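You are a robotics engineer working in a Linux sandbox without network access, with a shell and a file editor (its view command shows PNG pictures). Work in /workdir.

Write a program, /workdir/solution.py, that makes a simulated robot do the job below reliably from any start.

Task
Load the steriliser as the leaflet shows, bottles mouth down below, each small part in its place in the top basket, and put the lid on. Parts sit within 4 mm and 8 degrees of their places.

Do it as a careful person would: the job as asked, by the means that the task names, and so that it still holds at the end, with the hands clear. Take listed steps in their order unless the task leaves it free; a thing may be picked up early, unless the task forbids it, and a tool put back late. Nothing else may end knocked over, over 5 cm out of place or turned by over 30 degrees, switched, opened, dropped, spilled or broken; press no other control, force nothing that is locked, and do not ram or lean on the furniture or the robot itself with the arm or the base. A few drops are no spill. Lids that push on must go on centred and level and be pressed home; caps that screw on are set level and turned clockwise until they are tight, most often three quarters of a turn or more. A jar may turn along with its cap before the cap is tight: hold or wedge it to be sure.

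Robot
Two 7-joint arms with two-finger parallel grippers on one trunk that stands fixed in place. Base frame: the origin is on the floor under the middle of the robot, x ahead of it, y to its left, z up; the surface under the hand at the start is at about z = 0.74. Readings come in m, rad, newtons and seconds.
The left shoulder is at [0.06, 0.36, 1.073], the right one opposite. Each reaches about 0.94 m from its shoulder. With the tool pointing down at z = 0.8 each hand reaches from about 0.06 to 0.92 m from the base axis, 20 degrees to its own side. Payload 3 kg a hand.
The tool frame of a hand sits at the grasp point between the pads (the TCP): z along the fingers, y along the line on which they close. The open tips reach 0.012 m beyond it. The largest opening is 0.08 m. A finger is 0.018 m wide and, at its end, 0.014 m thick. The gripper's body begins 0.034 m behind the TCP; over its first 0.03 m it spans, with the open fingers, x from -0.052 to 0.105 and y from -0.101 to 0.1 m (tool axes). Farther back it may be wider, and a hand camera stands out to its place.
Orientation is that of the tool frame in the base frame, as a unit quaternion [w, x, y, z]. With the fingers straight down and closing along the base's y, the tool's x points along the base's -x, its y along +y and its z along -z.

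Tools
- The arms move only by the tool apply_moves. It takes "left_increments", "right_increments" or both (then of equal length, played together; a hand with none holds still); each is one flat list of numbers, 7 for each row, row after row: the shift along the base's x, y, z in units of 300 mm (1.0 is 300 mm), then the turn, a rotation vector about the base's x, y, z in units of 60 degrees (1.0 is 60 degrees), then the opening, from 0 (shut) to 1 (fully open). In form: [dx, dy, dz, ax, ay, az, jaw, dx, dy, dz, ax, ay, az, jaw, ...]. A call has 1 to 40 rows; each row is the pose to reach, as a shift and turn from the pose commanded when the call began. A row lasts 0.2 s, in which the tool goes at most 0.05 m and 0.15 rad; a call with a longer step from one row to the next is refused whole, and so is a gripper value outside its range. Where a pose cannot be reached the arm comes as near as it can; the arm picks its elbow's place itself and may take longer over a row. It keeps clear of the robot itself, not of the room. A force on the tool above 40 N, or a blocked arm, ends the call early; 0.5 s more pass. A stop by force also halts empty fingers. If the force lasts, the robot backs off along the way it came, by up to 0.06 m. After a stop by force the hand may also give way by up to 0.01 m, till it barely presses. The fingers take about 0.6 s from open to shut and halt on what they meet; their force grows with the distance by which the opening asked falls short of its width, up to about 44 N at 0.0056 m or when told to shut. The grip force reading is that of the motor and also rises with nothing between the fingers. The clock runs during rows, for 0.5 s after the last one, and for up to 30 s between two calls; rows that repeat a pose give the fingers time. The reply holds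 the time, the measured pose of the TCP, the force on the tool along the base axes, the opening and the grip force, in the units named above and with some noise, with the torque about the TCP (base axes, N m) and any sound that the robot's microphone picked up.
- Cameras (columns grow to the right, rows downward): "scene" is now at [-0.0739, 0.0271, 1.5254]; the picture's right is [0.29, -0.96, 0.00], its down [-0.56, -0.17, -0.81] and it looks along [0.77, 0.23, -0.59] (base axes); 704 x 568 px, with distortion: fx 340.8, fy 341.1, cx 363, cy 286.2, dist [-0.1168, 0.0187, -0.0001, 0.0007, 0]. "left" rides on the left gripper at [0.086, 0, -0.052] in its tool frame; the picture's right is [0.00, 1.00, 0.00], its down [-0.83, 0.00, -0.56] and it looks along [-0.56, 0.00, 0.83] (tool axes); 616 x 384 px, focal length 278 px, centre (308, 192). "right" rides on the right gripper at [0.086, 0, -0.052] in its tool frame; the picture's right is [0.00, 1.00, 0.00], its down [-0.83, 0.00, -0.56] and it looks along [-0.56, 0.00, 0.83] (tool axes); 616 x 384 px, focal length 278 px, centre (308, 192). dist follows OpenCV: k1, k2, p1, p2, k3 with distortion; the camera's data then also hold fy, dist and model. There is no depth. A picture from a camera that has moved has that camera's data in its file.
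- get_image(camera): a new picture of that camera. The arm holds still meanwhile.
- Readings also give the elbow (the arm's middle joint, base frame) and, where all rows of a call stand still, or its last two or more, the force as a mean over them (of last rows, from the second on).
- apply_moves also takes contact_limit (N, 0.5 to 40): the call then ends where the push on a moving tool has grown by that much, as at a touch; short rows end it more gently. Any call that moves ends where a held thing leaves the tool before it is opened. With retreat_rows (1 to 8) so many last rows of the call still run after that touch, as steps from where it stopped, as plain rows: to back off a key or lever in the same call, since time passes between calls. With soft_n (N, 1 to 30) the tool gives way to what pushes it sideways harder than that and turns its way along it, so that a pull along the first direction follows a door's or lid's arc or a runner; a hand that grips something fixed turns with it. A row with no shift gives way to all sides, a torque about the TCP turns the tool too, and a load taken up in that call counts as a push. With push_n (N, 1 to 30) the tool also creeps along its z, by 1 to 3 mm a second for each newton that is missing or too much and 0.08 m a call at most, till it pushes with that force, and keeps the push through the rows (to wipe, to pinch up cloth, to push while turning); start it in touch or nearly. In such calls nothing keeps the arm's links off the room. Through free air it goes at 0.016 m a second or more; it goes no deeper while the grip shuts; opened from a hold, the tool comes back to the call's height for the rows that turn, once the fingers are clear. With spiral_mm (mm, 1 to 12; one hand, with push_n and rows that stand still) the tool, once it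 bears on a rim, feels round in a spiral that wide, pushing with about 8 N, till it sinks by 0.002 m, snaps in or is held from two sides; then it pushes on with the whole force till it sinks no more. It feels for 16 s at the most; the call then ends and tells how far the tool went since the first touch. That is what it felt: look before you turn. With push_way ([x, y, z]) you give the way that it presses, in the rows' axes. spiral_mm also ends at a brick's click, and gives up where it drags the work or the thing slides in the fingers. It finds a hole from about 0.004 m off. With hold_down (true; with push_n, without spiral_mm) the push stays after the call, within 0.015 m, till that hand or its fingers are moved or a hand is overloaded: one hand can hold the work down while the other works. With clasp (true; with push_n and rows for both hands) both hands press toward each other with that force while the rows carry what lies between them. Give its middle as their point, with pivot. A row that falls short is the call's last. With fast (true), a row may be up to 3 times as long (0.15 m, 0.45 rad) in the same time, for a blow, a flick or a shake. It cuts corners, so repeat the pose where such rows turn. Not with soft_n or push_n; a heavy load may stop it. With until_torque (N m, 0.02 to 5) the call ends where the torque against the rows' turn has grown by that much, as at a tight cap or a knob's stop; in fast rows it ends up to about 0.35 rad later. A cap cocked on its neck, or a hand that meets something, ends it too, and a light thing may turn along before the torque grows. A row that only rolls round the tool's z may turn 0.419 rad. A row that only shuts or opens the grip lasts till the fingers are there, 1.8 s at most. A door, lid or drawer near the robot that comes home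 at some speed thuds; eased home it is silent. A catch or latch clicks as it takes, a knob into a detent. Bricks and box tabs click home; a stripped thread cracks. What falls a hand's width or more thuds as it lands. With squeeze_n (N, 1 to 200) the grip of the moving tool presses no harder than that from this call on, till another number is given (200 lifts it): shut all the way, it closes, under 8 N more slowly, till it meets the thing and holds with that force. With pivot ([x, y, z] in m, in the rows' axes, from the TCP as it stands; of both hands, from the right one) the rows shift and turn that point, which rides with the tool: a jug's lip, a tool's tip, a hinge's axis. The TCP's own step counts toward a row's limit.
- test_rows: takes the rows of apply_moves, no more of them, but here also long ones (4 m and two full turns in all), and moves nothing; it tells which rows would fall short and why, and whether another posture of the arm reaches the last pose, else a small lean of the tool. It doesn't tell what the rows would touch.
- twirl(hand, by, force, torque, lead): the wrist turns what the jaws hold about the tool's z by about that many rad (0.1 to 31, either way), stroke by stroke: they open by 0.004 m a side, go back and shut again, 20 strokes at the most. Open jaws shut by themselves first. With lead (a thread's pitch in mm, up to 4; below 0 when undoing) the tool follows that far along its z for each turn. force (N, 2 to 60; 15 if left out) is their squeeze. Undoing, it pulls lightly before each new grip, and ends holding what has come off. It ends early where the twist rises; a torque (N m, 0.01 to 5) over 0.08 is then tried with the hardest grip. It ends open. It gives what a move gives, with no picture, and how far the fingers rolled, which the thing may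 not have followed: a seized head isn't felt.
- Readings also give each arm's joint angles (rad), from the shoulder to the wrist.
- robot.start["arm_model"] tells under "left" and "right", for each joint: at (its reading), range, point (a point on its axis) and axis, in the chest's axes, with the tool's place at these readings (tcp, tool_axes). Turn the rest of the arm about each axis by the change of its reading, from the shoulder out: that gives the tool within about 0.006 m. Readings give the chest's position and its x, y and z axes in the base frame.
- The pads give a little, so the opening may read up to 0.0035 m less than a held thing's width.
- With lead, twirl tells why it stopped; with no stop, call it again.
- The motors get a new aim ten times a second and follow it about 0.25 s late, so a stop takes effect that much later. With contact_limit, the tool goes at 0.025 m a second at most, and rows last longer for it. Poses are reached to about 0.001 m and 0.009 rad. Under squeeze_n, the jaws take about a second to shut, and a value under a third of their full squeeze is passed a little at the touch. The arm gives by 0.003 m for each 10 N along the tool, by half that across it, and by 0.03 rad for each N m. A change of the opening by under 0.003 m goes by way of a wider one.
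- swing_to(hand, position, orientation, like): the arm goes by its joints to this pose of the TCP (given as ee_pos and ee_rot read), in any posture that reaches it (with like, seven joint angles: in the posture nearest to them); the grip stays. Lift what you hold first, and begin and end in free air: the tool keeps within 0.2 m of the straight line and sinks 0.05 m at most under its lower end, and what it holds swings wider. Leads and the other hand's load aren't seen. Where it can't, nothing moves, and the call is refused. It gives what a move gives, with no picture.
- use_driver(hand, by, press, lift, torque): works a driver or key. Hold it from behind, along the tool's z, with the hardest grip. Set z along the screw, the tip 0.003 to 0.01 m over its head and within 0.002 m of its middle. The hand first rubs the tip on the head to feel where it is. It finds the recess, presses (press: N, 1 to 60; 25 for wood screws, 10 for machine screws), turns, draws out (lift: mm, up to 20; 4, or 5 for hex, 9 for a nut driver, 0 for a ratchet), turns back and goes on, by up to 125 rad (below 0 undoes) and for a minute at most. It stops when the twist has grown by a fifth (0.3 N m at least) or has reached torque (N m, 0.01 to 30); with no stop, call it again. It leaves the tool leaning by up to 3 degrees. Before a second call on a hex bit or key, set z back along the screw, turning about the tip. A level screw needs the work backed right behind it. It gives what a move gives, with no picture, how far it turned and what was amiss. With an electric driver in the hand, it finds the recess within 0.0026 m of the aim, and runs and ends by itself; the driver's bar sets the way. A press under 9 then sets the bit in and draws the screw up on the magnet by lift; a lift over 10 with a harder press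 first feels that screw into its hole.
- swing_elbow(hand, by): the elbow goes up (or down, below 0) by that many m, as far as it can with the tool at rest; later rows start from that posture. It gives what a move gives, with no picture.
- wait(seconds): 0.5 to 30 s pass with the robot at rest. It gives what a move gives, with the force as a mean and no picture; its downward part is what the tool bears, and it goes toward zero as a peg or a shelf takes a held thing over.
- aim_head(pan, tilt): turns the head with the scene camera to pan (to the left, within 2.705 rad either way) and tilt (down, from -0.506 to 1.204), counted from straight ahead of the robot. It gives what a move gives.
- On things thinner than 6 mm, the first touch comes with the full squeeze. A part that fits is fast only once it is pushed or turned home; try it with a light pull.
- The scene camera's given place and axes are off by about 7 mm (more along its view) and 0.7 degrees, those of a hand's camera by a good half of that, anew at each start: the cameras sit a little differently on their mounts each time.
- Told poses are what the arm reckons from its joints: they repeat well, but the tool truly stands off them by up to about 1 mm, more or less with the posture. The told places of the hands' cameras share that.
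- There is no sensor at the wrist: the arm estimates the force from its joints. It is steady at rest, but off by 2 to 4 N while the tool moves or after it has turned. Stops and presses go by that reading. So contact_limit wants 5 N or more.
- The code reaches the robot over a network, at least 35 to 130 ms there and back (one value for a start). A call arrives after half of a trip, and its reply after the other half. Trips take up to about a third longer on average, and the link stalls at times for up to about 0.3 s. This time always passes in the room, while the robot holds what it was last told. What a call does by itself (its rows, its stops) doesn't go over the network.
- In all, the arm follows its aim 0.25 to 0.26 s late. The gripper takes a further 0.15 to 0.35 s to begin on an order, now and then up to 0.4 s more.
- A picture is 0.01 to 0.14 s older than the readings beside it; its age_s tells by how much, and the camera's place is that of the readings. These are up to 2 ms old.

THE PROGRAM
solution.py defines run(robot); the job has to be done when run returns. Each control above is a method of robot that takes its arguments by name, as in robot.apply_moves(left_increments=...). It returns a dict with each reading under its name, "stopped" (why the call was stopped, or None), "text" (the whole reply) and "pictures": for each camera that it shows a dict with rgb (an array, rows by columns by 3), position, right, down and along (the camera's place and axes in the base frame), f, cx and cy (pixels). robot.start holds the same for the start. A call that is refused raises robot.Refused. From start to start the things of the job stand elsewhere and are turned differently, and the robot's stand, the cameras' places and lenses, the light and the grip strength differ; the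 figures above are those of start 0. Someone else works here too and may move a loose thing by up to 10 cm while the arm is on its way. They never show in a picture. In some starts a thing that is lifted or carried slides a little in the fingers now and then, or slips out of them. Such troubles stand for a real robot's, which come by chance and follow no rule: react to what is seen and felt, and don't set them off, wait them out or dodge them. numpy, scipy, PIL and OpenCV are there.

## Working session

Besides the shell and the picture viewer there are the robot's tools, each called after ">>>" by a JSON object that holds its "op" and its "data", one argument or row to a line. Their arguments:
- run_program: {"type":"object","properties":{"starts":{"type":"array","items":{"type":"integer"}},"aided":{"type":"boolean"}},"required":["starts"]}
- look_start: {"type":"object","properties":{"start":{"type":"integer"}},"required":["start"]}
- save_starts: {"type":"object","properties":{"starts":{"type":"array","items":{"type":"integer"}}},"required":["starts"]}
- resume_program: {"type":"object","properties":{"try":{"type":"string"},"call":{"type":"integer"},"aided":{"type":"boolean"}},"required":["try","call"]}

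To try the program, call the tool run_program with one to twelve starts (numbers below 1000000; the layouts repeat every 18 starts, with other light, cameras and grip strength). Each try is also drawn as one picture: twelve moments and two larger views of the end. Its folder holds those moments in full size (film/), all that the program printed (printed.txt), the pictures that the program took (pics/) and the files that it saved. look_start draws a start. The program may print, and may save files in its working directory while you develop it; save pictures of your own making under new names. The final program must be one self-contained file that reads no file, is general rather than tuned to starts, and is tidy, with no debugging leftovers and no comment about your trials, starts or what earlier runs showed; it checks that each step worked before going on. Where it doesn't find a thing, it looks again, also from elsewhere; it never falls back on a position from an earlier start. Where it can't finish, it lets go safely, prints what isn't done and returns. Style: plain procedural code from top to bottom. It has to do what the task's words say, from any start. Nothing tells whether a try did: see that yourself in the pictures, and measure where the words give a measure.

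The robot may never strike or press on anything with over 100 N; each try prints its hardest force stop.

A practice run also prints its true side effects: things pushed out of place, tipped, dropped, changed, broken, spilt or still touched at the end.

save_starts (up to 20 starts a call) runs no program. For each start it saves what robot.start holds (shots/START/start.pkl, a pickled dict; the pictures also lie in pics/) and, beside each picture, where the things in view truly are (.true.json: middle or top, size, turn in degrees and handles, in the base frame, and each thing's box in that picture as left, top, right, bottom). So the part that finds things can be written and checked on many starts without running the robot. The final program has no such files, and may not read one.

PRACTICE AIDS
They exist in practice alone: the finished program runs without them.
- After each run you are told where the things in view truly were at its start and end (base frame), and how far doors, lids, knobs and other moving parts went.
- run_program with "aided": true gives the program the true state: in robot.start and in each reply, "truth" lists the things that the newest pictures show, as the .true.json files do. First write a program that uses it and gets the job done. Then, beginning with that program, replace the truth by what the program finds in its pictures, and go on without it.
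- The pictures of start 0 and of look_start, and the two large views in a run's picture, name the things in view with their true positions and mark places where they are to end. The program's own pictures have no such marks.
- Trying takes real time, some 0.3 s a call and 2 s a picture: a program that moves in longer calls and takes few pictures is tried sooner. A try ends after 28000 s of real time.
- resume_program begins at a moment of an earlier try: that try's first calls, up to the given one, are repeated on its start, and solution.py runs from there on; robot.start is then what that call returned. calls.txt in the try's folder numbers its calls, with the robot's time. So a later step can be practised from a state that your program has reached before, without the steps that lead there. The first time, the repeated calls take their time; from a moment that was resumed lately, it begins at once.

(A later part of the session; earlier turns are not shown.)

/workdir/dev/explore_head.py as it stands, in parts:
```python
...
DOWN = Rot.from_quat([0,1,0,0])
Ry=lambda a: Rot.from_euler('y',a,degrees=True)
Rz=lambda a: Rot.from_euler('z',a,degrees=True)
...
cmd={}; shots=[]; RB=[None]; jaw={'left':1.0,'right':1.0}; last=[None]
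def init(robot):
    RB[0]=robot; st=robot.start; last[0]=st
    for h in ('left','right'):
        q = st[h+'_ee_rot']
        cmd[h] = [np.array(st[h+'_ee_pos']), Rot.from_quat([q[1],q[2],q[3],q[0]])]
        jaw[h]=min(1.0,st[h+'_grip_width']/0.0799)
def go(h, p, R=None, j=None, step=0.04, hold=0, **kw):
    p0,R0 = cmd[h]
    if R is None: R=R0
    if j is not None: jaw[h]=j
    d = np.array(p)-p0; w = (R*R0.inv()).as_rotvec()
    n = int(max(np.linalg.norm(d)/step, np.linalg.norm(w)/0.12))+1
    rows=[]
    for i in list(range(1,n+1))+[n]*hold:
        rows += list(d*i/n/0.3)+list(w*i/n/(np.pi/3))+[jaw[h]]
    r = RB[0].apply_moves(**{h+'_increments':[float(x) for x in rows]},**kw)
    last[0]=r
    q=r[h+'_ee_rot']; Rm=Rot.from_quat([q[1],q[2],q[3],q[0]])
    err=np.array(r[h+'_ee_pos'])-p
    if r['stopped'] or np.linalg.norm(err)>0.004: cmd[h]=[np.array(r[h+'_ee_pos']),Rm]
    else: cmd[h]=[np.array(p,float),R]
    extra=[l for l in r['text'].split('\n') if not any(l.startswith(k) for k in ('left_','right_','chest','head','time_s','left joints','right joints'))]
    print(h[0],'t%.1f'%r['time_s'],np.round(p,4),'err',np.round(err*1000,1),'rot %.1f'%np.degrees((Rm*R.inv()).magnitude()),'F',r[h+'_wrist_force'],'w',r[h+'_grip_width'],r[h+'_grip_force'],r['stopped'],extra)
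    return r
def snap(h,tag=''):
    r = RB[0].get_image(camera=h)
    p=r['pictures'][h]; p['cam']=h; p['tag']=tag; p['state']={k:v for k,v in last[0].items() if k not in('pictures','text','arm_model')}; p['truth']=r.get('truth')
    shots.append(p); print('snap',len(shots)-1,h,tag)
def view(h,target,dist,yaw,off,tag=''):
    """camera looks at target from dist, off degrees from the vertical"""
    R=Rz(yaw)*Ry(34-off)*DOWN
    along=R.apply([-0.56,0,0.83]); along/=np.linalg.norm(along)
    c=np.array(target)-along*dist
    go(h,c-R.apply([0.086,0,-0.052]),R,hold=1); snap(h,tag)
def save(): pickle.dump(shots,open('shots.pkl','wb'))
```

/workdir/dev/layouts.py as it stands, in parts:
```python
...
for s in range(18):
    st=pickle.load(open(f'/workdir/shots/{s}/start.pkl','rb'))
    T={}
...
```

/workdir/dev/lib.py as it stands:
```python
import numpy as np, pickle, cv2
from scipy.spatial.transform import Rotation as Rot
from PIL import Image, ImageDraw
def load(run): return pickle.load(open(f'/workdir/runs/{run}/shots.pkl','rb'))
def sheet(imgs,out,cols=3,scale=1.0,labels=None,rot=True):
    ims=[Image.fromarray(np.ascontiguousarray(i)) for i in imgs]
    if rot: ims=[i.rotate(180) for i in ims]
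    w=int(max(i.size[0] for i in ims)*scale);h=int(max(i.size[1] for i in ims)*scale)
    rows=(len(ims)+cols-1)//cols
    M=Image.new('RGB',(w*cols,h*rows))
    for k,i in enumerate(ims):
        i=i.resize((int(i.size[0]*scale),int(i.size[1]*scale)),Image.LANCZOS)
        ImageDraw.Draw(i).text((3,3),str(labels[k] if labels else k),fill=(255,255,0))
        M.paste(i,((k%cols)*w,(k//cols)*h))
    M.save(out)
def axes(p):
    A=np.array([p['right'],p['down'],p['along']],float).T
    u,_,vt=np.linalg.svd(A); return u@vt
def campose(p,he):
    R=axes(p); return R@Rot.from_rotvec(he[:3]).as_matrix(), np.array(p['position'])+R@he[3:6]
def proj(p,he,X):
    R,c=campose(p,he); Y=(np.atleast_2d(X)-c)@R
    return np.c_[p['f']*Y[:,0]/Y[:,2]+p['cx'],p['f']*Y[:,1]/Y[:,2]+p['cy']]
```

View /workdir/pics/a.png

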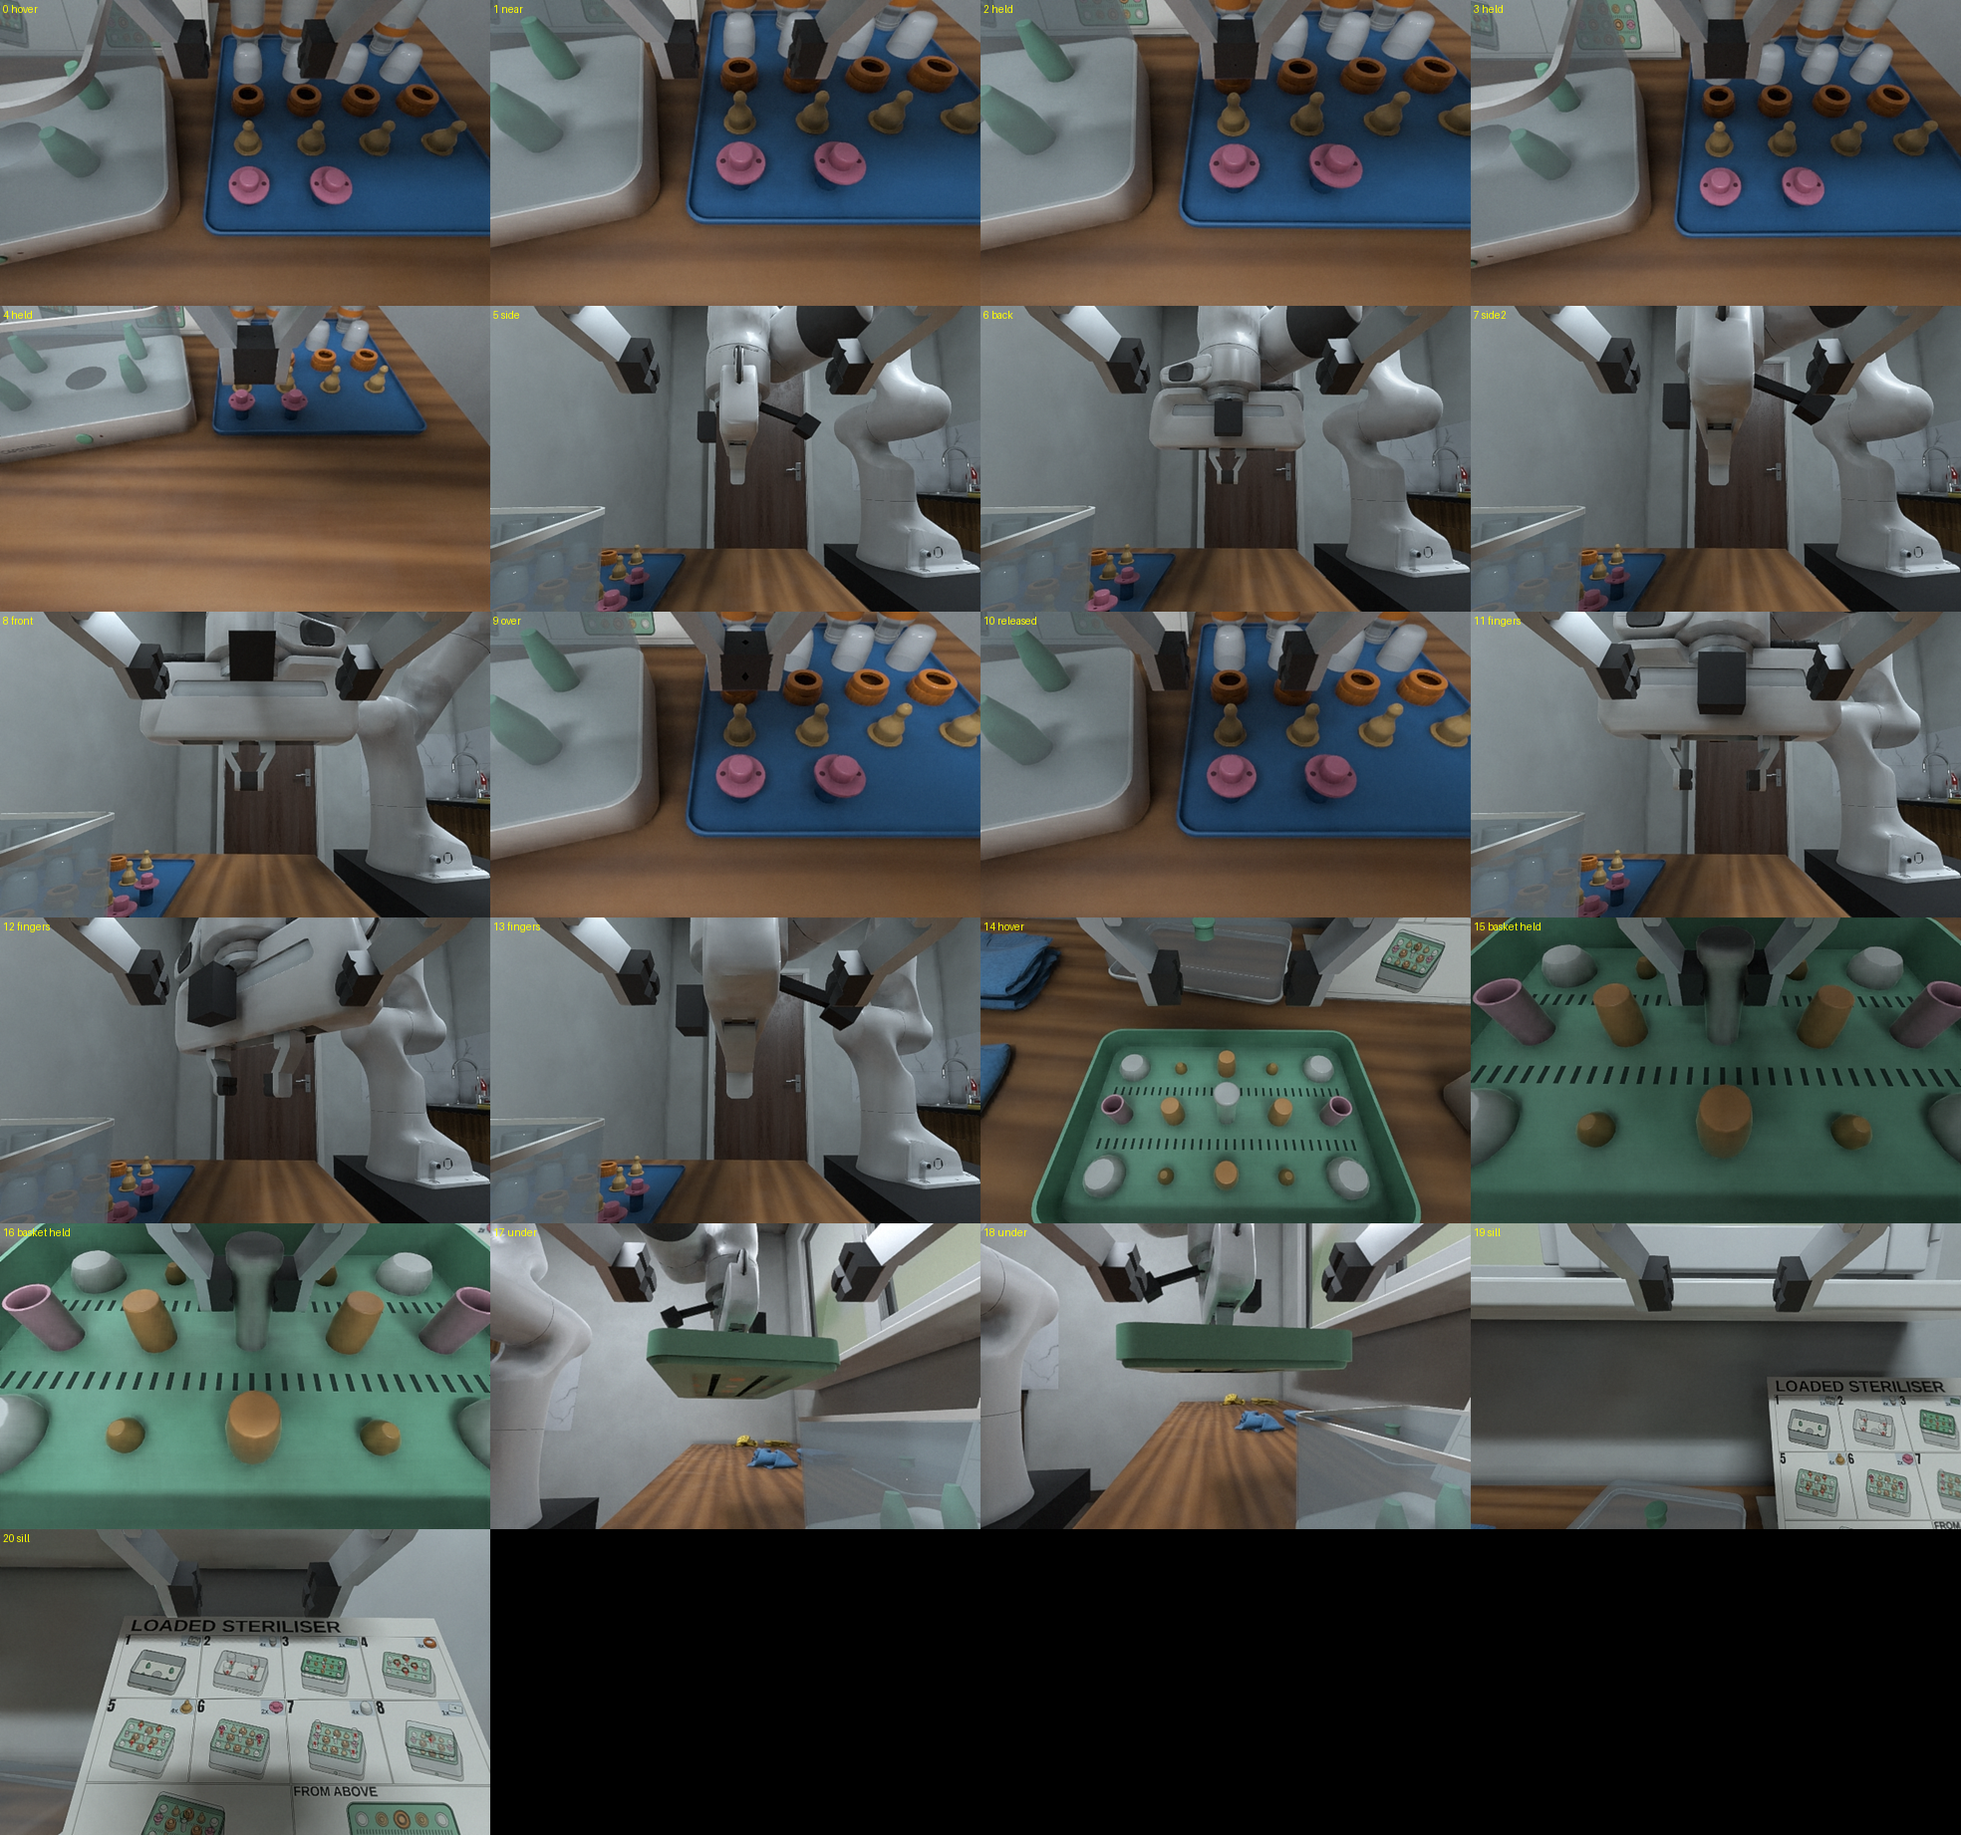

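```bash
cd /workdir; cat > dev/rect.py <<'EOF'
import sys; sys.path.insert(0,'/workdir/dev')
from lib import *
def toolpose(st,h):
    q=st[h+'_ee_rot']; return np.array(st[h+'_ee_pos']),Rot.from_quat([q[1],q[2],q[3],q[0]])
def rectify(p,he,origin,ax,ay,xr,yr,k=4,grid=10,gain=1.5):
    xs=np.arange(xr[0],xr[1],1/k); ys=np.arange(yr[0],yr[1],1/k); X,Y=np.meshgrid(xs,ys)
    P=origin+X.reshape(-1,1)/1000*np.array(ax)+Y.reshape(-1,1)/1000*np.array(ay); q=proj(p,he,P).reshape(*X.shape,2).astype(np.float32)
    im=np.clip(cv2.remap(p['rgb'],q[...,0],q[...,1],cv2.INTER_CUBIC)*gain,0,255).astype(np.uint8)
    ov=im.copy()
    for x in range(int(np.ceil(xr[0]/grid))*grid,xr[1],grid): cv2.line(ov,(int((x-xr[0])*k),0),(int((x-xr[0])*k),9999),(255,0,0) if x%(5*grid)==0 else (0,255,255),1)
    for y in range(int(np.ceil(yr[0]/grid))*grid,yr[1],grid): cv2.line(ov,(0,int((y-yr[0])*k)),(9999,int((y-yr[0])*k)),(255,0,0) if y%(5*grid)==0 else (0,255,255),1)
    return cv2.addWeighted(im,0.7,ov,0.3,0)
if __name__=='__main__':
    S=load('004_start0'); he=pickle.load(open('/workdir/dev/he0.pkl','rb')); ims=[]
    for i,a in ((5,[1,0,0]),(13,[1,0,0]),(11,[0,1,0]),(6,[0,1,0])):
        t,R=toolpose(S[i]['state'],'right'); ims.append(rectify(S[i],he['left'],t,R.apply(a),R.apply([0,0,1]),(-120,120),(-150,20),3.5))
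    t,R=toolpose(S[18]['state'],'left')
    ims.append(rectify(S[18],he['right'],t+R.apply([0,-0.118,0]),R.apply([1,0,0]),R.apply([0,0,1]),(-120,120),(0,60),3.5))
    ims.append(cv2.resize(S[17]['rgb'][::-1,::-1][10:130,400:520],None,fx=5,fy=5,interpolation=cv2.INTER_CUBIC)*2)
    sheet(ims,'/workdir/pics/a.png',2,rot=False)
    # sill edges: rows in the middle column
    for i in (19,20):
        g=S[i]['rgb'][:,300:316].mean((1,2)); d=abs(np.diff(g)); print(i,[(r,int(d[r])) for r in range(200,382) if d[r]>6 and d[r]>=d[r-1] and d[r]>=d[r+1]],campose(S[i],he['left']))
EOF
python3 dev/rect.py
```

```text
19 [(261, 51), (279, 22), (282, 10), (309, 64), (314, 100), (321, 47), (323, 8), (326, 32), (378, 64), (381, 24)] (array([[-0.00182365,  0.19227414,  0.98133956],
       [ 0.99999073,  0.00417795,  0.00103972],
       [-0.00390008,  0.98133236, -0.19227997]]), array([0.60086589, 0.45091777, 1.07730401]))
20 [(204, 20), (213, 9), (224, 15), (227, 24), (241, 17), (243, 11), (245, 11), (249, 34), (254, 24), (266, 32), (268, 53), (273, 29), (333, 22)] (array([[-0.00531213,  0.10512104,  0.99444525],
       [ 0.99996021,  0.00768605,  0.00452911],
       [-0.00716725,  0.99442973, -0.10515769]]), array([0.65360609, 0.20021481, 0.94911984]))
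```

View /workdir/pics/a.png

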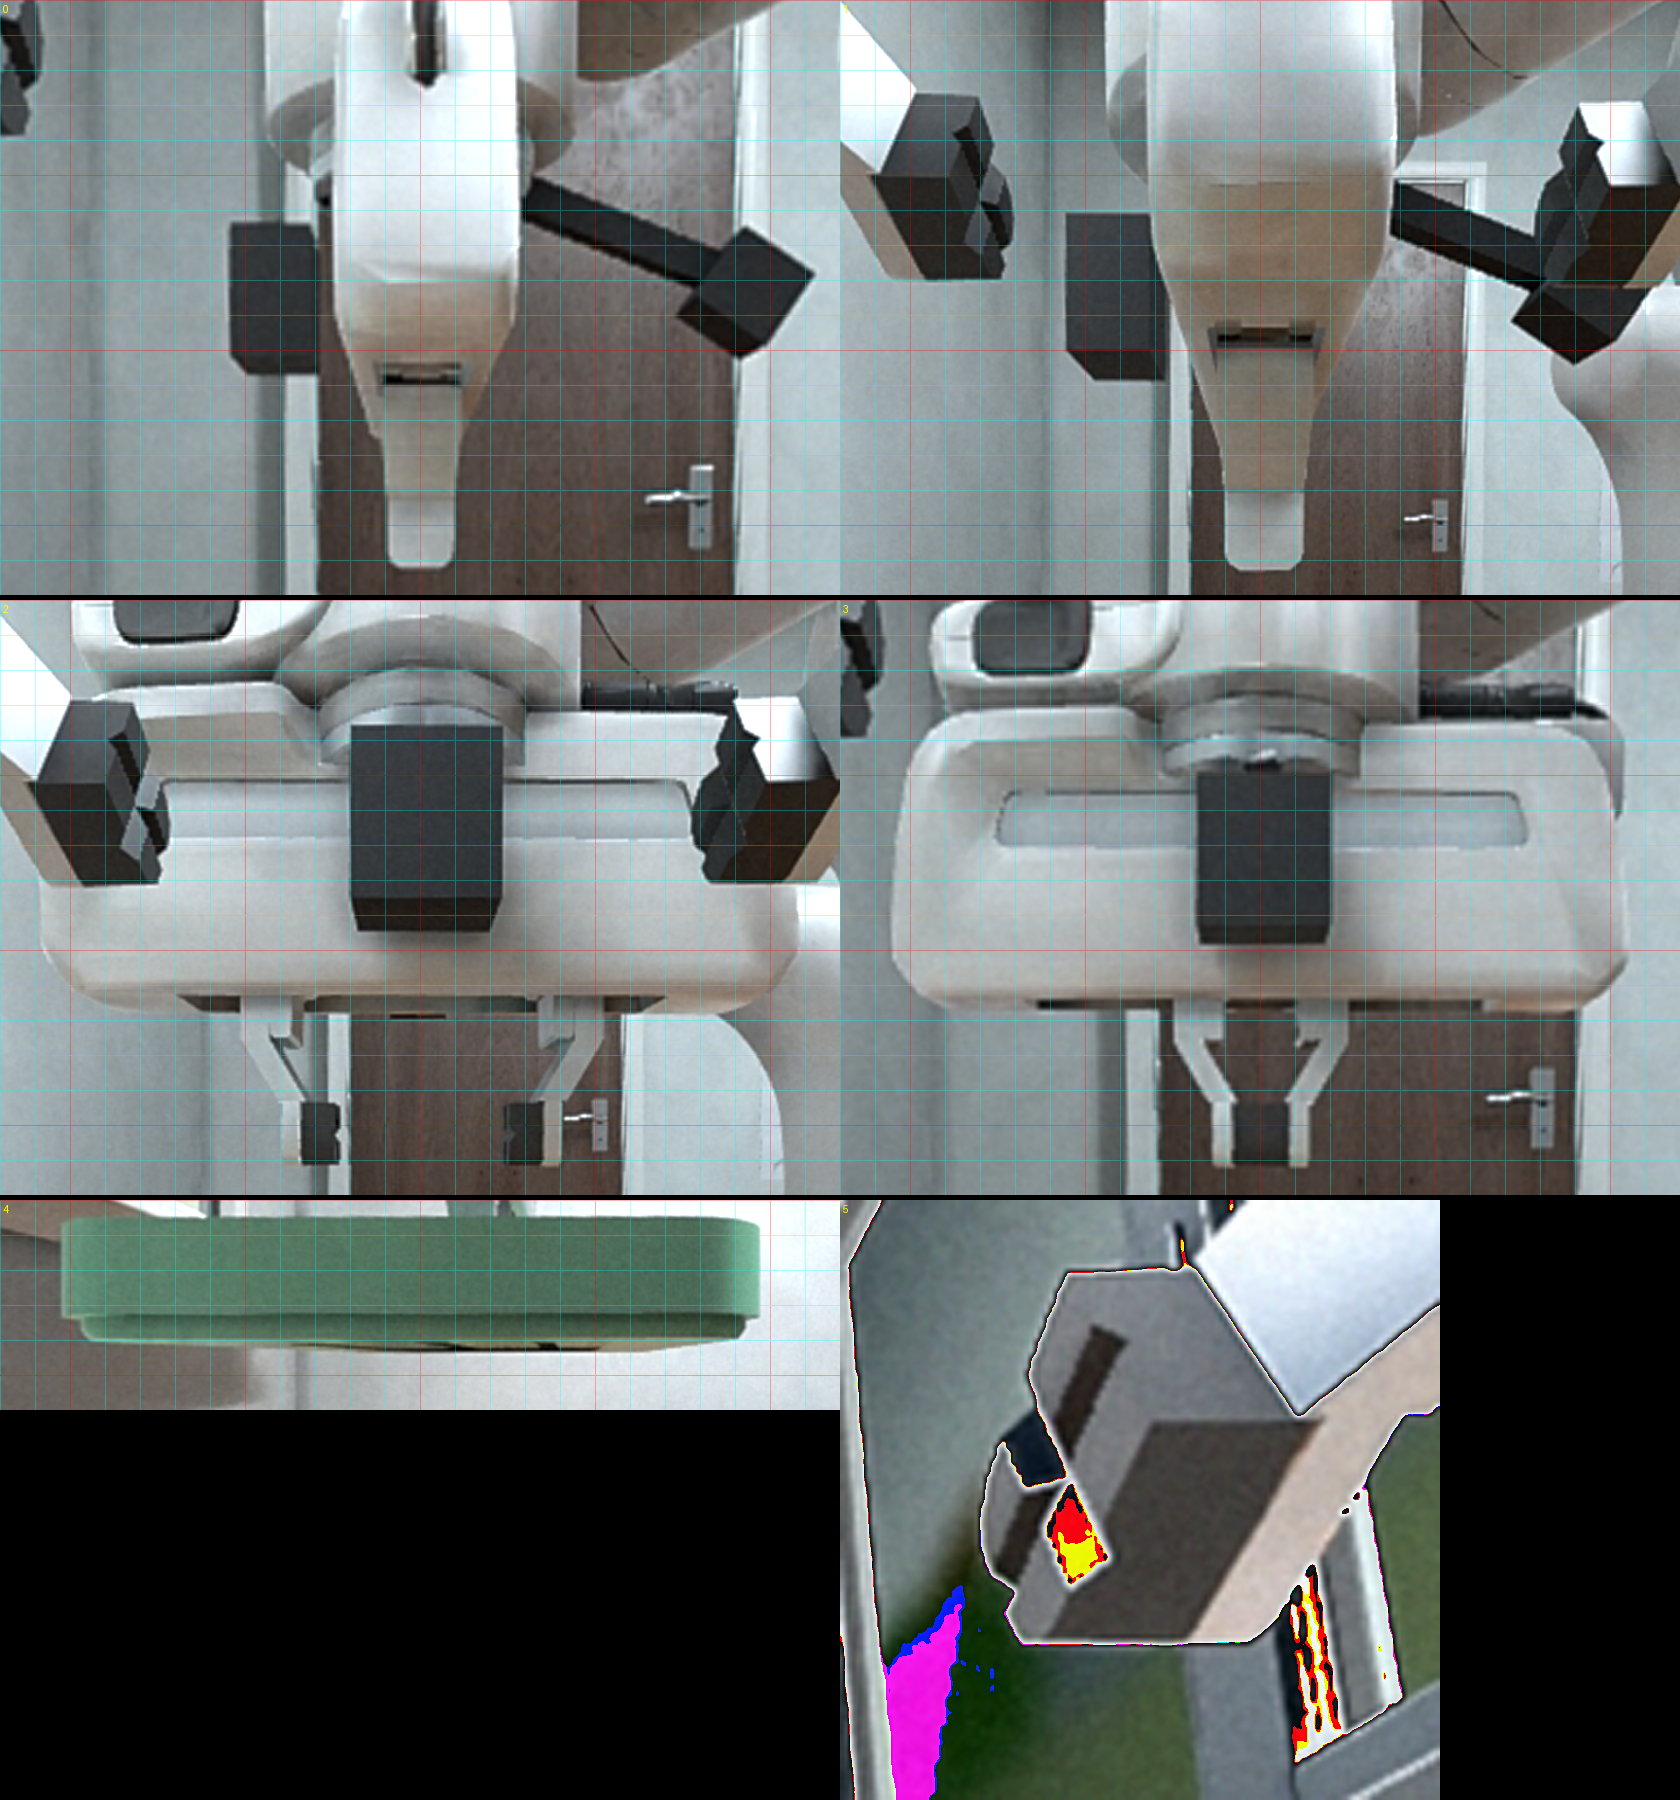

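```bash
cd /workdir; cat > dev/colstat.py <<'EOF'
import sys,json; sys.path.insert(0,'/workdir/dev')
from lib import *
import matplotlib
EOF
python3 -c "import matplotlib" ; cat > dev/colstat.py <<'EOF'
import sys,json; sys.path.insert(0,'/workdir/dev')
from lib import *
ims=[];lab=[]
def chroma(rgb):
    L=np.log(cv2.GaussianBlur(rgb.astype(np.float32),(0,0),0.8)+6); return np.stack([L[...,0]-L[...,1],L[...,2]-L[...,1]],-1),L.mean(-1)
tot=0
for s in range(18):
    st=pickle.load(open(f'/workdir/shots/{s}/start.pkl','rb')); o=[]
    for h in ('left','right'):
        c,l=chroma(st['pictures'][h]['rgb']); m=(np.linalg.norm(c,axis=-1)<0.2)&(l>np.log(70)); g=np.median(c[m],0)
        fin=st['pictures'][h]['rgb'][355:380,60:110].reshape(-1,3)
        wood=np.median(c[(c[...,0]>0.2)&(c[...,1]<-0.15)],0)
        o.append((np.round(g,2).tolist(),np.round(wood-g,2).tolist(),int(np.exp(np.median(l)))))
        c=c-g; H=np.histogram2d(c[l>np.log(30)][:,1],c[l>np.log(30)][:,0],bins=400,range=[[-1.5,1],[-1.25,1.25]])[0]; tot=tot+H
    print(s,o)
im=cv2.applyColorMap((np.log1p(tot)/np.log1p(tot.max())*255).astype(np.uint8),cv2.COLORMAP_TURBO); im=cv2.resize(im,None,fx=2.5,fy=2.5)
for k in range(11):
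    cv2.line(im,(k*100,0),(k*100,1000),(255,255,255),1); cv2.line(im,(0,k*100),(1000,k*100),(255,255,255),1)
    cv2.putText(im,'%.2f'%(-1.25+k*.25),(k*100+2,12),0,0.4,(255,255,255)); cv2.putText(im,'%.2f'%(-1.5+k*.25),(2,k*100+25),0,0.4,(255,255,255))
cv2.imwrite('/workdir/pics/a.png',im)
EOF
python3 dev/colstat.py | sed 's/np.float32//g' | python3 -c "
import sys,re
for l in sys.stdin: print(re.sub(r'(\d\.\d\d)\d+',r'\1',l),end='')"
```

```text
0 [([-0.05, 0.00], [0.31, -0.30], 100), ([-0.03, 0.01], [0.31, -0.31], 91)]
1 [([-0.05, 0.0], [0.31, -0.31], 91), ([-0.02, -0.01], [0.31, -0.31], 91)]
2 [([-0.02, 0.00], [0.31, -0.31], 110), ([-0.03, 0.02], [0.33, -0.33], 92)]
3 [([-0.07, 0.00], [0.31, -0.33], 104), ([-0.07, 0.01], [0.33, -0.33], 97)]
4 [([-0.03, -0.03], [0.31, -0.31], 77), ([-0.07, -0.02], [0.33, -0.31], 77)]
5 [([-0.02, -0.0], [0.33, -0.34], 113), ([-0.05, 0.01], [0.31, -0.31], 107)]
6 [([-0.05, -0.01], [0.31, -0.31], 94), ([-0.02, -0.0], [0.31, -0.31], 101)]
7 [([-0.10, 0.01], [0.31, -0.34], 108), ([-0.05, 0.00], [0.31, -0.31], 107)]
8 [([-0.0, -0.00], [0.31, -0.30], 106), ([-0.02, 0.01], [0.31, -0.31], 112)]
9 [([-0.01, -0.05], [0.33, -0.36], 98), ([-0.02, -0.03], [0.31, -0.33], 110)]
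10 [([-0.02, -0.02], [0.31, -0.31], 109), ([-0.05, 0.0], [0.31, -0.31], 143)]
11 [([-0.07, 0.0], [0.33, -0.34], 75), ([-0.02, -0.05], [0.31, -0.31], 85)]
12 [([-0.01, -0.0], [0.31, -0.31], 96), ([-0.00, 0.0], [0.31, -0.33], 98)]
13 [([-0.00, -0.01], [0.31, -0.33], 120), ([-0.05, 0.01], [0.33, -0.31], 106)]
14 [([-0.00, -0.01], [0.31, -0.31], 108), ([-0.05, 0.00], [0.31, -0.30], 109)]
15 [([-0.07, -0.0], [0.30, -0.28], 126), ([-0.07, 0.03], [0.31, -0.30], 111)]
16 [([-0.09, 0.01], [0.31, -0.33], 101), ([-0.02, -0.00], [0.31, -0.31], 102)]
17 [([-0.07, 0.0], [0.31, -0.31], 101), ([-0.07, 0.03], [0.33, -0.33], 98)]Traceback (most recent call last):
  File "<string>", line 1, in <module>
    import matplotlib
ModuleNotFoundError: No module named 'matplotlib'
```

View /workdir/pics/a.png

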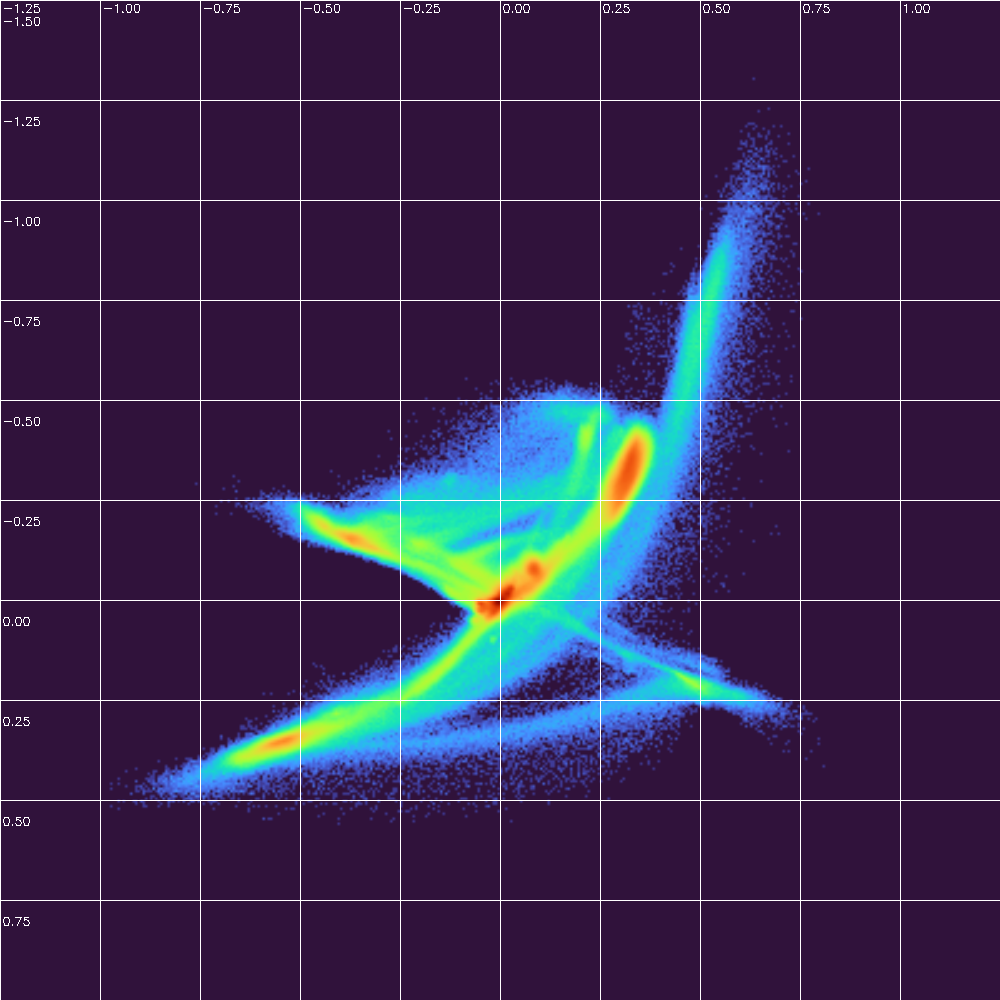

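```bash
cd /workdir; sed -i "s/if not any(l.startswith(k) for k in (/if not any(l.startswith(k) for k in ('stops so far',/" dev/explore_head.py
cat dev/explore_head.py > solution.py; cat >> solution.py <<'EOF'
def look(h,cam,target,up=(0,0,1),tag=''):
    a=np.array(target,float)-cam; a/=np.linalg.norm(a)
    r=-np.cross(a,up); r/=np.linalg.norm(r); d=np.cross(a,r)
    C=np.array([[0,1,0],[-0.829,0,-0.559],[-0.559,0,0.829]]).T
    R=Rot.from_matrix(np.array([r,d,a]).T@C.T)
    go(h,np.array(cam)-R.apply([0.086,0,-0.052]),R,hold=1); snap(h,tag)
def grip(h,j,**kw):
    go(h,cmd[h][0],j=j,hold=2,**kw)
def turn(h,yaw0,yaw1,tilt=0):
    for y in np.linspace(yaw0,yaw1,3)[1:]: go(h,cmd[h][0],Rz(y)*Ry(tilt)*DOWN)
BY=-76.7
def B(u,v,z): return np.array([0.606,0.1075,0])+Rz(BY).apply([u,v,z])
Z=np.array([0,0,1.0])
def transfer(h,p,y0,q,y1,tilt,w,tag,zt,hov,sq=20,show=False):
    p=np.array(p); R0=Rz(y0)*Ry(tilt)*DOWN; R1=Rz(y1)*Ry(tilt)*DOWN
    go(h,[p[0],p[1],zt],R0,j=(w+0.012)/0.08); go(h,p+0.05*Z); snap(h,tag+' hover')
    go(h,p,step=0.02); grip(h,0,squeeze_n=sq); snap(h,tag+' gripped')
    go(h,[p[0],p[1],zt])
    if show:
        go(h,[0.42,-0.1,zt]); go('left',[0.42,0.2,zt],Rz(-90)*Ry(-20)*DOWN)
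        look('left',[0.42,0.1,zt-0.025],[0.42,-0.1,zt-0.025],tag='side'); go('left',[0.42,0.35,1.05],DOWN)
    go(h,[q[0],q[1],zt],R1); go(h,q+hov*Z,hold=1); snap(h,tag+' over')
    go(h,q-0.002*Z,contact_limit=5); snap(h,tag+' down'); grip(h,(w+0.008)/0.08)
    go(h,q+0.05*Z); snap(h,tag+' left'); go(h,[q[0],q[1],zt])
def run(robot):
    init(robot)
    r=robot.test_rows(right_increments=[1.0,0,-0.5,0,0,0,1, 1.5,0,-0.5,0,0,0,1, 0,0,0,0,0,3,1, 0,0,0,0,0,-3,1]); print(r)
    go('left',[0.42,0.4,1.05],DOWN)
    transfer('right',[0.828,-0.256,0.835],0,B(0.072,-0.04,0.876),13,0,0.048,'bottle',1.01,0.055)
    turn('right',13,180)
    transfer('right',[0.828,-0.328,0.835],180,B(-0.072,0.04,0.876),210,18,0.048,'bottle2',1.01,0.055)
    go('right',[0.45,-0.3,1.05],Rz(180)*DOWN); turn('right',180,0)
    transfer('left',[0.616,0.4895,0.783],4,B(0,0,0.8905+0.043),4+BY+86,0,0.022,'basket',0.98,0.02,sq=200)
    go('left',[0.42,0.4,1.05],DOWN)
    F=0.8941
    transfer('right',[0.7,-0.328,0.7605],0,B(0.052,0,F+0.0165),BY+180,0,0.042,'ring',0.99,0.04)
    transfer('right',[0.636,-0.328,0.7605],0,B(0.052,-0.056,F+0.0165),BY+45,0,0.024,'teat',0.99,0.035)
    transfer('right',[0.572,-0.184,0.7875],0,B(0.104,0,0.8905+0.0274+0.0155),BY+90,0,0.018,'soother',0.99,0.04,show=True)
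    go('right',[0.6,-0.3,1.0],DOWN); turn('right',0,180)
    transfer('right',[0.764,-0.328,0.7825],180,B(-0.104,0.056,F+0.0385),210,20,0.042,'hood',1.01,0.04)
    go('right',[0.45,-0.3,1.05],Rz(180)*DOWN); turn('right',180,0)
    go('left',[0.7,0.5,0.95],Rz(-10)*Ry(-25)*DOWN)
    transfer('left',[0.9035,0.5455,0.794],-10.2,B(0,0,0.9155+0.054),BY+90,-25,0.032,'lid',0.88,0.02,sq=200) if False else None
    go('left',[0.9035,0.5455,0.85],Rz(-10.2)*Ry(-25)*DOWN,j=0.6); snap('left','lid hover')
    go('left',[0.9035,0.5455,0.794],step=0.02); grip('left',0,squeeze_n=200); snap('left','lid gripped')
    go('left',[0.9035,0.5455,0.82]); go('left',[0.65,0.5,0.95]); go('left',[0.62,0.45,1.03])
    go('left',B(0,0,1.03),Rz(BY+90)*Ry(-25)*DOWN); go('left',B(0,0,0.99),hold=1); snap('left','lid over')
    view('right',B(0.05,0,0.92),0.32,60,50,'lid from the right')
    go('left',B(0,0,0.96),contact_limit=15); snap('left','lid down'); snap('right','lid down'); grip('left',0.6)
    go('left',B(0,0,1.05)); snap('right','done')
    save()
EOF
```

```text
(no output)
```

>>> {"op": "run_program", "data": {
  "starts": [0],
  "aided": true
}}

```text
start 0: the program ran to its end; ended at 214 s after 151 calls; force stops 0; side effects: none; picture: runs/005_start0/film.png
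truly, at the start (base frame, m): steriliser base middle [0.606, 0.108, 0.818], turned -77.0 degrees; washed bottle middle [0.828, -0.112, 0.794], turned -90.0 degrees; washed hood middle [0.764, -0.112, 0.765], turned -90.0 degrees; washed ring middle [0.7, -0.112, 0.754], turned -90.0 degrees; latex teat middle [0.636, -0.112, 0.763], turned -90.0 degrees; washed bottle middle [0.828, -0.184, 0.794], turned -90.0 degrees; washed hood middle [0.764, -0.184, 0.765], turned -90.0 degrees; washed ring middle [0.7, -0.184, 0.754], turned -90.0 degrees; latex teat middle [0.636, -0.184, 0.763], turned -90.0 degrees; washed bottle middle [0.828, -0.256, 0.794], turned -90.0 degrees; washed hood middle [0.764, -0.256, 0.765], turned -90.0 degrees; washed ring middle [0.7, -0.256, 0.754], turned -90.0 degrees; latex teat middle [0.636, -0.256, 0.763], turned -90.0 degrees; washed bottle middle [0.828, -0.328, 0.794], turned -90.0 degrees; washed hood middle [0.764, -0.328, 0.765], turned -90.0 degrees; washed ring middle [0.7, -0.328, 0.754], turned -90.0 degrees
truly, at the end (base frame, m): steriliser base middle [0.605, 0.109, 0.818], turned -77.0 degrees; washed bottle middle [0.828, -0.109, 0.794], turned -90.0 degrees; washed hood middle [0.764, -0.11, 0.765], turned -90.0 degrees; washed ring middle [0.7, -0.11, 0.754], turned -90.0 degrees; latex teat middle [0.636, -0.11, 0.763], turned -90.0 degrees; washed bottle middle [0.828, -0.181, 0.794], turned -90.0 degrees; washed hood middle [0.764, -0.182, 0.765], turned -90.0 degrees; washed ring middle [0.7, -0.182, 0.754], turned -90.0 degrees; latex teat middle [0.636, -0.182, 0.763], turned -90.0 degrees; washed bottle middle [0.583, 0.029, 0.836], turned -77.0 degrees; washed hood middle [0.765, -0.253, 0.765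], turned -90.0 degrees; washed ring middle [0.701, -0.254, 0.754], turned -90.0 degrees; latex teat middle [0.637, -0.254, 0.763], turned -90.0 degrees; washed bottle middle [0.628, 0.188, 0.836], turned -55.0 degrees; washed hood middle [0.646, 0.233, 0.806], turned -7.0 degrees; washed ring middle [0.633, 0.122, 0.796], turned 66.0 degrees
od over
r t175.8 [0.6366 0.2216 0.9306] err [ 0.   0.6 -0.4] rot 0.2 F [1.0, 0.5, -0.2] w 0.0375 16.1 None []
snap 34 right hood down
r t177.6 [0.6366 0.2216 0.9306] err [ 0.1  0.7 -0.2] rot 0.2 F [1.0, 0.8, -0.3] w 0.0505 0.2 None []
r t178.6 [0.6366 0.2216 0.9826] err [ 0.   0.5 -1. ] rot 0.3 F [0.6, -0.1, -0.6] w 0.0505 0.0 None []
snap 35 right hood left
r t179.5 [0.6366 0.2216 1.01  ] err [-0.3  0.1 -0.8] rot 0.3 F [-0.3, 0.3, 0.4] w 0.0505 0.1 None []
r t183.0 [ 0.45 -0.3   1.05] err [-0.9  0.4  0.1] rot 0.3 F [-0.2, -0.2, 0.5] w 0.0505 0.1 None []
r t186.4 [ 0.45 -0.3   1.05] err [-0.5  0.2  0.1] rot 0.2 F [0.1, 0.2, -2.4] w 0.0505 0.1 None []
r t189.8 [ 0.45 -0.3   1.05] err [-0.3  0.2 -0.1] rot 0.2 F [-0.2, 0.6, -2.0] w 0.0505 0.1 None []
l t192.2 [0.7  0.5  0.95] err [-0.7 -0.5  0.3] rot 0.4 F [0.4, 2.0, -1.5] w 0.0297 0.1 None []
l t194.4 [0.9035 0.5455 0.85  ] err [-4.2 -0.3 -2. ] rot 1.0 F [0.7, 1.2, -2.2] w 0.0475 0.1 stopped in row 6 (left hand): the arm was blocked; the commanded pose is now the measured one ['the left wrist leant on something, up to 51 N', 'stopped in row 6 (left hand): the arm was blocked; the commanded pose is now the measured one']
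snap 36 left lid hover
l t195.7 [0.9035 0.5455 0.794 ] err [0.7 0.1 1.6] rot 0.2 F [0.3, 2.0, 1.1] w 0.0475 0.1 None ['the left wrist leant on something, up to 21 N']
l t197.3 [0.9035 0.5455 0.794 ] err [0.5 0.3 1.5] rot 0.4 F [2.2, 1.8, 1.7] w 0.0348 44.1 None []
snap 37 left lid gripped
l t198.2 [0.9035 0.5455 0.82  ] err [-0.3 -0.2 -3.5] rot 0.5 F [1.2, 1.8, -4.3] w 0.0348 43.9 None []
l t200.6 [0.65 0.5  0.95] err [-0.2 -0.5 -0.7] rot 0.3 F [0.5, 0.8, -3.5] w 0.0348 43.8 None []
l t202.0 [0.62 0.45 1.03] err [ 0.1  0.2 -0.5] rot 0.3 F [0.2, 1.8, -4.4] w 0.0348 44.6 None []
l t204.4 [0.606  0.1075 1.03  ] err [ 0.1 -0.1 -0.3] rot 0.2 F [0.2, 2.4, -2.4] w 0.0348 43.9 None []
l t205.6 [0.606  0.1075 0.99  ] err [-0.2  0.7 -0.2] rot 0.3 F [0.0, 1.6, -3.6] w 0.0348 43.2 None []
snap 38 left lid over
r t208.7 [ 0.5434 -0.0695  1.0994] err [-0.  -0.1  0.5] rot 0.2 F [0.2, 0.7, -1.8] w 0.0505 0.0 None []
snap 39 right lid from the right
l t210.6 [0.606  0.1075 0.96  ] err [0.2 0.  0. ] rot 0.3 F [0.5, 0.9, -0.9] w 0.0348 44.1 None []
snap 40 left lid down
snap 41 right lid down
l t212.6 [0.606  0.1075 0.96  ] err [ 0.3  0.1 -0.5] rot 0.3 F [0.7, 0.6, -0.5] w 0.0478 0.0 None []
l t213.8 [0.606  0.1075 1.05  ] err [ 0.4  0.6 -0.9] rot 0.3 F [-0.1, 0.5, -1.2] w 0.0478 0.1 None []
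snap 42 right done
```

```bash
cd /workdir; R=$(ls -d runs/* | tail -1); echo $R; head -1 $R/printed.txt | cut -c1-1200; tail -n +2 $R/printed.txt | grep -B1 -E "gripped|down|stopped|ound" | grep -v '^--' | cut -c1-230; python3 -c "
import sys; sys.path.insert(0,'dev')
from lib import *
S=load('$R'[5:])
sheet([s['rgb'] for s in S],'pics/a.png',5,0.64,[f'{i} {s[\"tag\"]}' for i,s in enumerate(S)])
T={}
for s in S:
  for t in s['truth'] or []: T[t['name']]=t
for t in T.values(): print(t)
"
```

```text
runs/005_start0
{'stopped': None, 'text': 'right hand would fall short: row 1, 2, 3, 4 (row 1: the arm is stretched; short by 0.023 m and 0.0 rad; another posture of the arm reaches the last pose)', 'right hand would fall short': 'row 1, 2, 3, 4 (row 1: the arm is stretched; short by 0.023 m and 0.0 rad; another posture of the arm reaches the last pose)', 'truth': [{'name': 'steriliser base', 'centre': [0.606, 0.108, 0.818], 'size': [0.28, 0.19, 0.156], 'yaw': -77.0, 'tilt': 0, 'foot_top_z': [0.74, 0.896]}, {'name': 'washed bottle', 'centre': [0.828, -0.112, 0.794], 'size': [0.048, 0.048, 0.1], 'yaw': -90.0, 'tilt': 0, 'foot_top_z': [0.744, 0.844]}, {'name': 'washed hood', 'centre': [0.764, -0.112, 0.765], 'size': [0.042, 0.042, 0.043], 'yaw': -90.0, 'tilt': 0, 'foot_top_z': [0.744, 0.787]}, {'name': 'washed ring', 'centre': [0.7, -0.112, 0.754], 'size': [0.042, 0.042, 0.02], 'yaw': -90.0, 'tilt': 0, 'foot_top_z': [0.744, 0.764]}, {'name': 'latex teat', 'centre': [0.636, -0.112, 0.763], 'size': [0.032, 0.03, 0.038], 'yaw': -90.0, 'tilt': 0, 'foot_top_z': [0.744, 0.782]}, {'name': 'washed bottle', 'centre': [0.828, -0.184, 0.794], 'size': [0.048, 0.048, 0.1], 'yaw': -90.0, 'tilt': 0, 'foot_top_z': 
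r t9.0 [ 0.828 -0.256  0.835] err [-0.4 -0.1  0. ] rot 0.1 F [0.3, -0.4, 1.2] w 0.0475 16.9 None []
snap 1 right bottle gripped
snap 2 right bottle over
r t17.8 [0.5836 0.0282 0.874 ] err [ 0.3 -0.2  3.2] rot 0.2 F [-0.1, 0.4, 0.9] w 0.0475 16.9 stopped in row 2 (right hand): the force on the tool changed by as much as was asked; the commanded pose now lies on the row's line, as f
snap 3 right bottle down
r t36.3 [ 0.828 -0.328  0.835] err [-0.5  0.3 -0.1] rot 0.1 F [1.3, -1.9, 1.6] w 0.0475 17.3 None []
snap 6 right bottle2 gripped
snap 7 right bottle2 over
r t45.8 [0.6284 0.1868 0.874 ] err [-0.4 -0.5  4.1] rot 0.2 F [1.2, -0.7, 1.1] w 0.0473 21.3 stopped in row 2 (right hand): the force on the tool changed by as much as was asked; the commanded pose now lies on the row's line, as f
snap 8 right bottle2 down
l t66.7 [0.616  0.4895 0.783 ] err [-0.4 -0.2 -0.5] rot 0.3 F [-0.7, 0.8, 1.2] w 0.0178 44.1 None []
snap 11 left basket gripped
l t73.7 [0.606  0.1075 0.9315] err [-0.4 -0.4  0.5] rot 0.3 F [0.2, -0.5, -1.0] w 0.0178 44.4 None []
snap 13 left basket down
r t87.4 [ 0.7    -0.328   0.7605] err [ 0.4 -0.5  2.4] rot 0.3 F [-1.0, -2.6, 3.4] w 0.041 17.5 None []
snap 16 right ring gripped
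r t96.5 [0.618  0.0569 0.9086] err [-0.4 -0.2 -0.2] rot 0.3 F [0.1, -1.1, 0.6] w 0.041 17.1 None []
snap 18 right ring down
r t109.1 [ 0.636  -0.328   0.7605] err [-0.4  0.8 -0.3] rot 0.4 F [-0.3, -1.3, -1.0] w 0.0224 17.3 None []
snap 21 right teat gripped
r t117.0 [0.5635 0.044  0.9086] err [ 0.  -0.1 -0.6] rot 0.3 F [0.1, -0.9, -0.1] w 0.0224 17.5 None []
snap 23 right teat down
r t128.2 [ 0.572  -0.184   0.7875] err [-0.4  0.3 -0.2] rot 0.2 F [1.1, -0.9, 0.0] w 0.0159 16.9 None []
snap 26 right soother gripped
r t146.0 [0.6299 0.0063 0.9314] err [-0.5  0.3  0.1] rot 0.2 F [-1.0, 0.3, 1.3] w 0.0159 17.4 None []
snap 29 right soother down
r t165.4 [ 0.764  -0.328   0.7825] err [-0.1  0.7  0.5] rot 0.1 F [0.5, 1.1, 2.4] w 0.0375 16.3 None []
snap 32 right hood gripped
r t175.8 [0.6366 0.2216 0.9306] err [ 0.   0.6 -0.4] rot 0.2 F [1.0, 0.5, -0.2] w 0.0375 16.1 None []
snap 34 right hood down
l t192.2 [0.7  0.5  0.95] err [-0.7 -0.5  0.3] rot 0.4 F [0.4, 2.0, -1.5] w 0.0297 0.1 None []
l t194.4 [0.9035 0.5455 0.85  ] err [-4.2 -0.3 -2. ] rot 1.0 F [0.7, 1.2, -2.2] w 0.0475 0.1 stopped in row 6 (left hand): the arm was blocked; the commanded pose is now the measured one ['the left wrist leant on something, up to 
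l t197.3 [0.9035 0.5455 0.794 ] err [0.5 0.3 1.5] rot 0.4 F [2.2, 1.8, 1.7] w 0.0348 44.1 None []
snap 37 left lid gripped
l t210.6 [0.606  0.1075 0.96  ] err [0.2 0.  0. ] rot 0.3 F [0.5, 0.9, -0.9] w 0.0348 44.1 None []
snap 40 left lid down
snap 41 right lid down
{'name': 'steriliser base', 'centre': [0.605, 0.109, 0.818], 'size': [0.28, 0.19, 0.156], 'yaw': -77.0, 'tilt': 0, 'foot_top_z': [0.74, 0.896]}
{'name': 'washed bottle', 'centre': [0.628, 0.188, 0.836], 'size': [0.048, 0.048, 0.1], 'yaw': -55.0, 'tilt': 0, 'foot_top_z': [0.786, 0.886]}
{'name': 'washed hood', 'centre': [0.646, 0.233, 0.806], 'size': [0.042, 0.042, 0.043], 'yaw': -7.0, 'tilt': 100, 'foot_top_z': [0.773, 0.839]}
{'name': 'washed ring', 'centre': [0.633, 0.122, 0.796], 'size': [0.042, 0.042, 0.02], 'yaw': 66.0, 'tilt': 180, 'foot_top_z': [0.786, 0.806]}
{'name': 'latex teat', 'centre': [0.637, -0.254, 0.763], 'size': [0.032, 0.03, 0.038], 'yaw': -90.0, 'tilt': 0, 'foot_top_z': [0.744, 0.782]}
```

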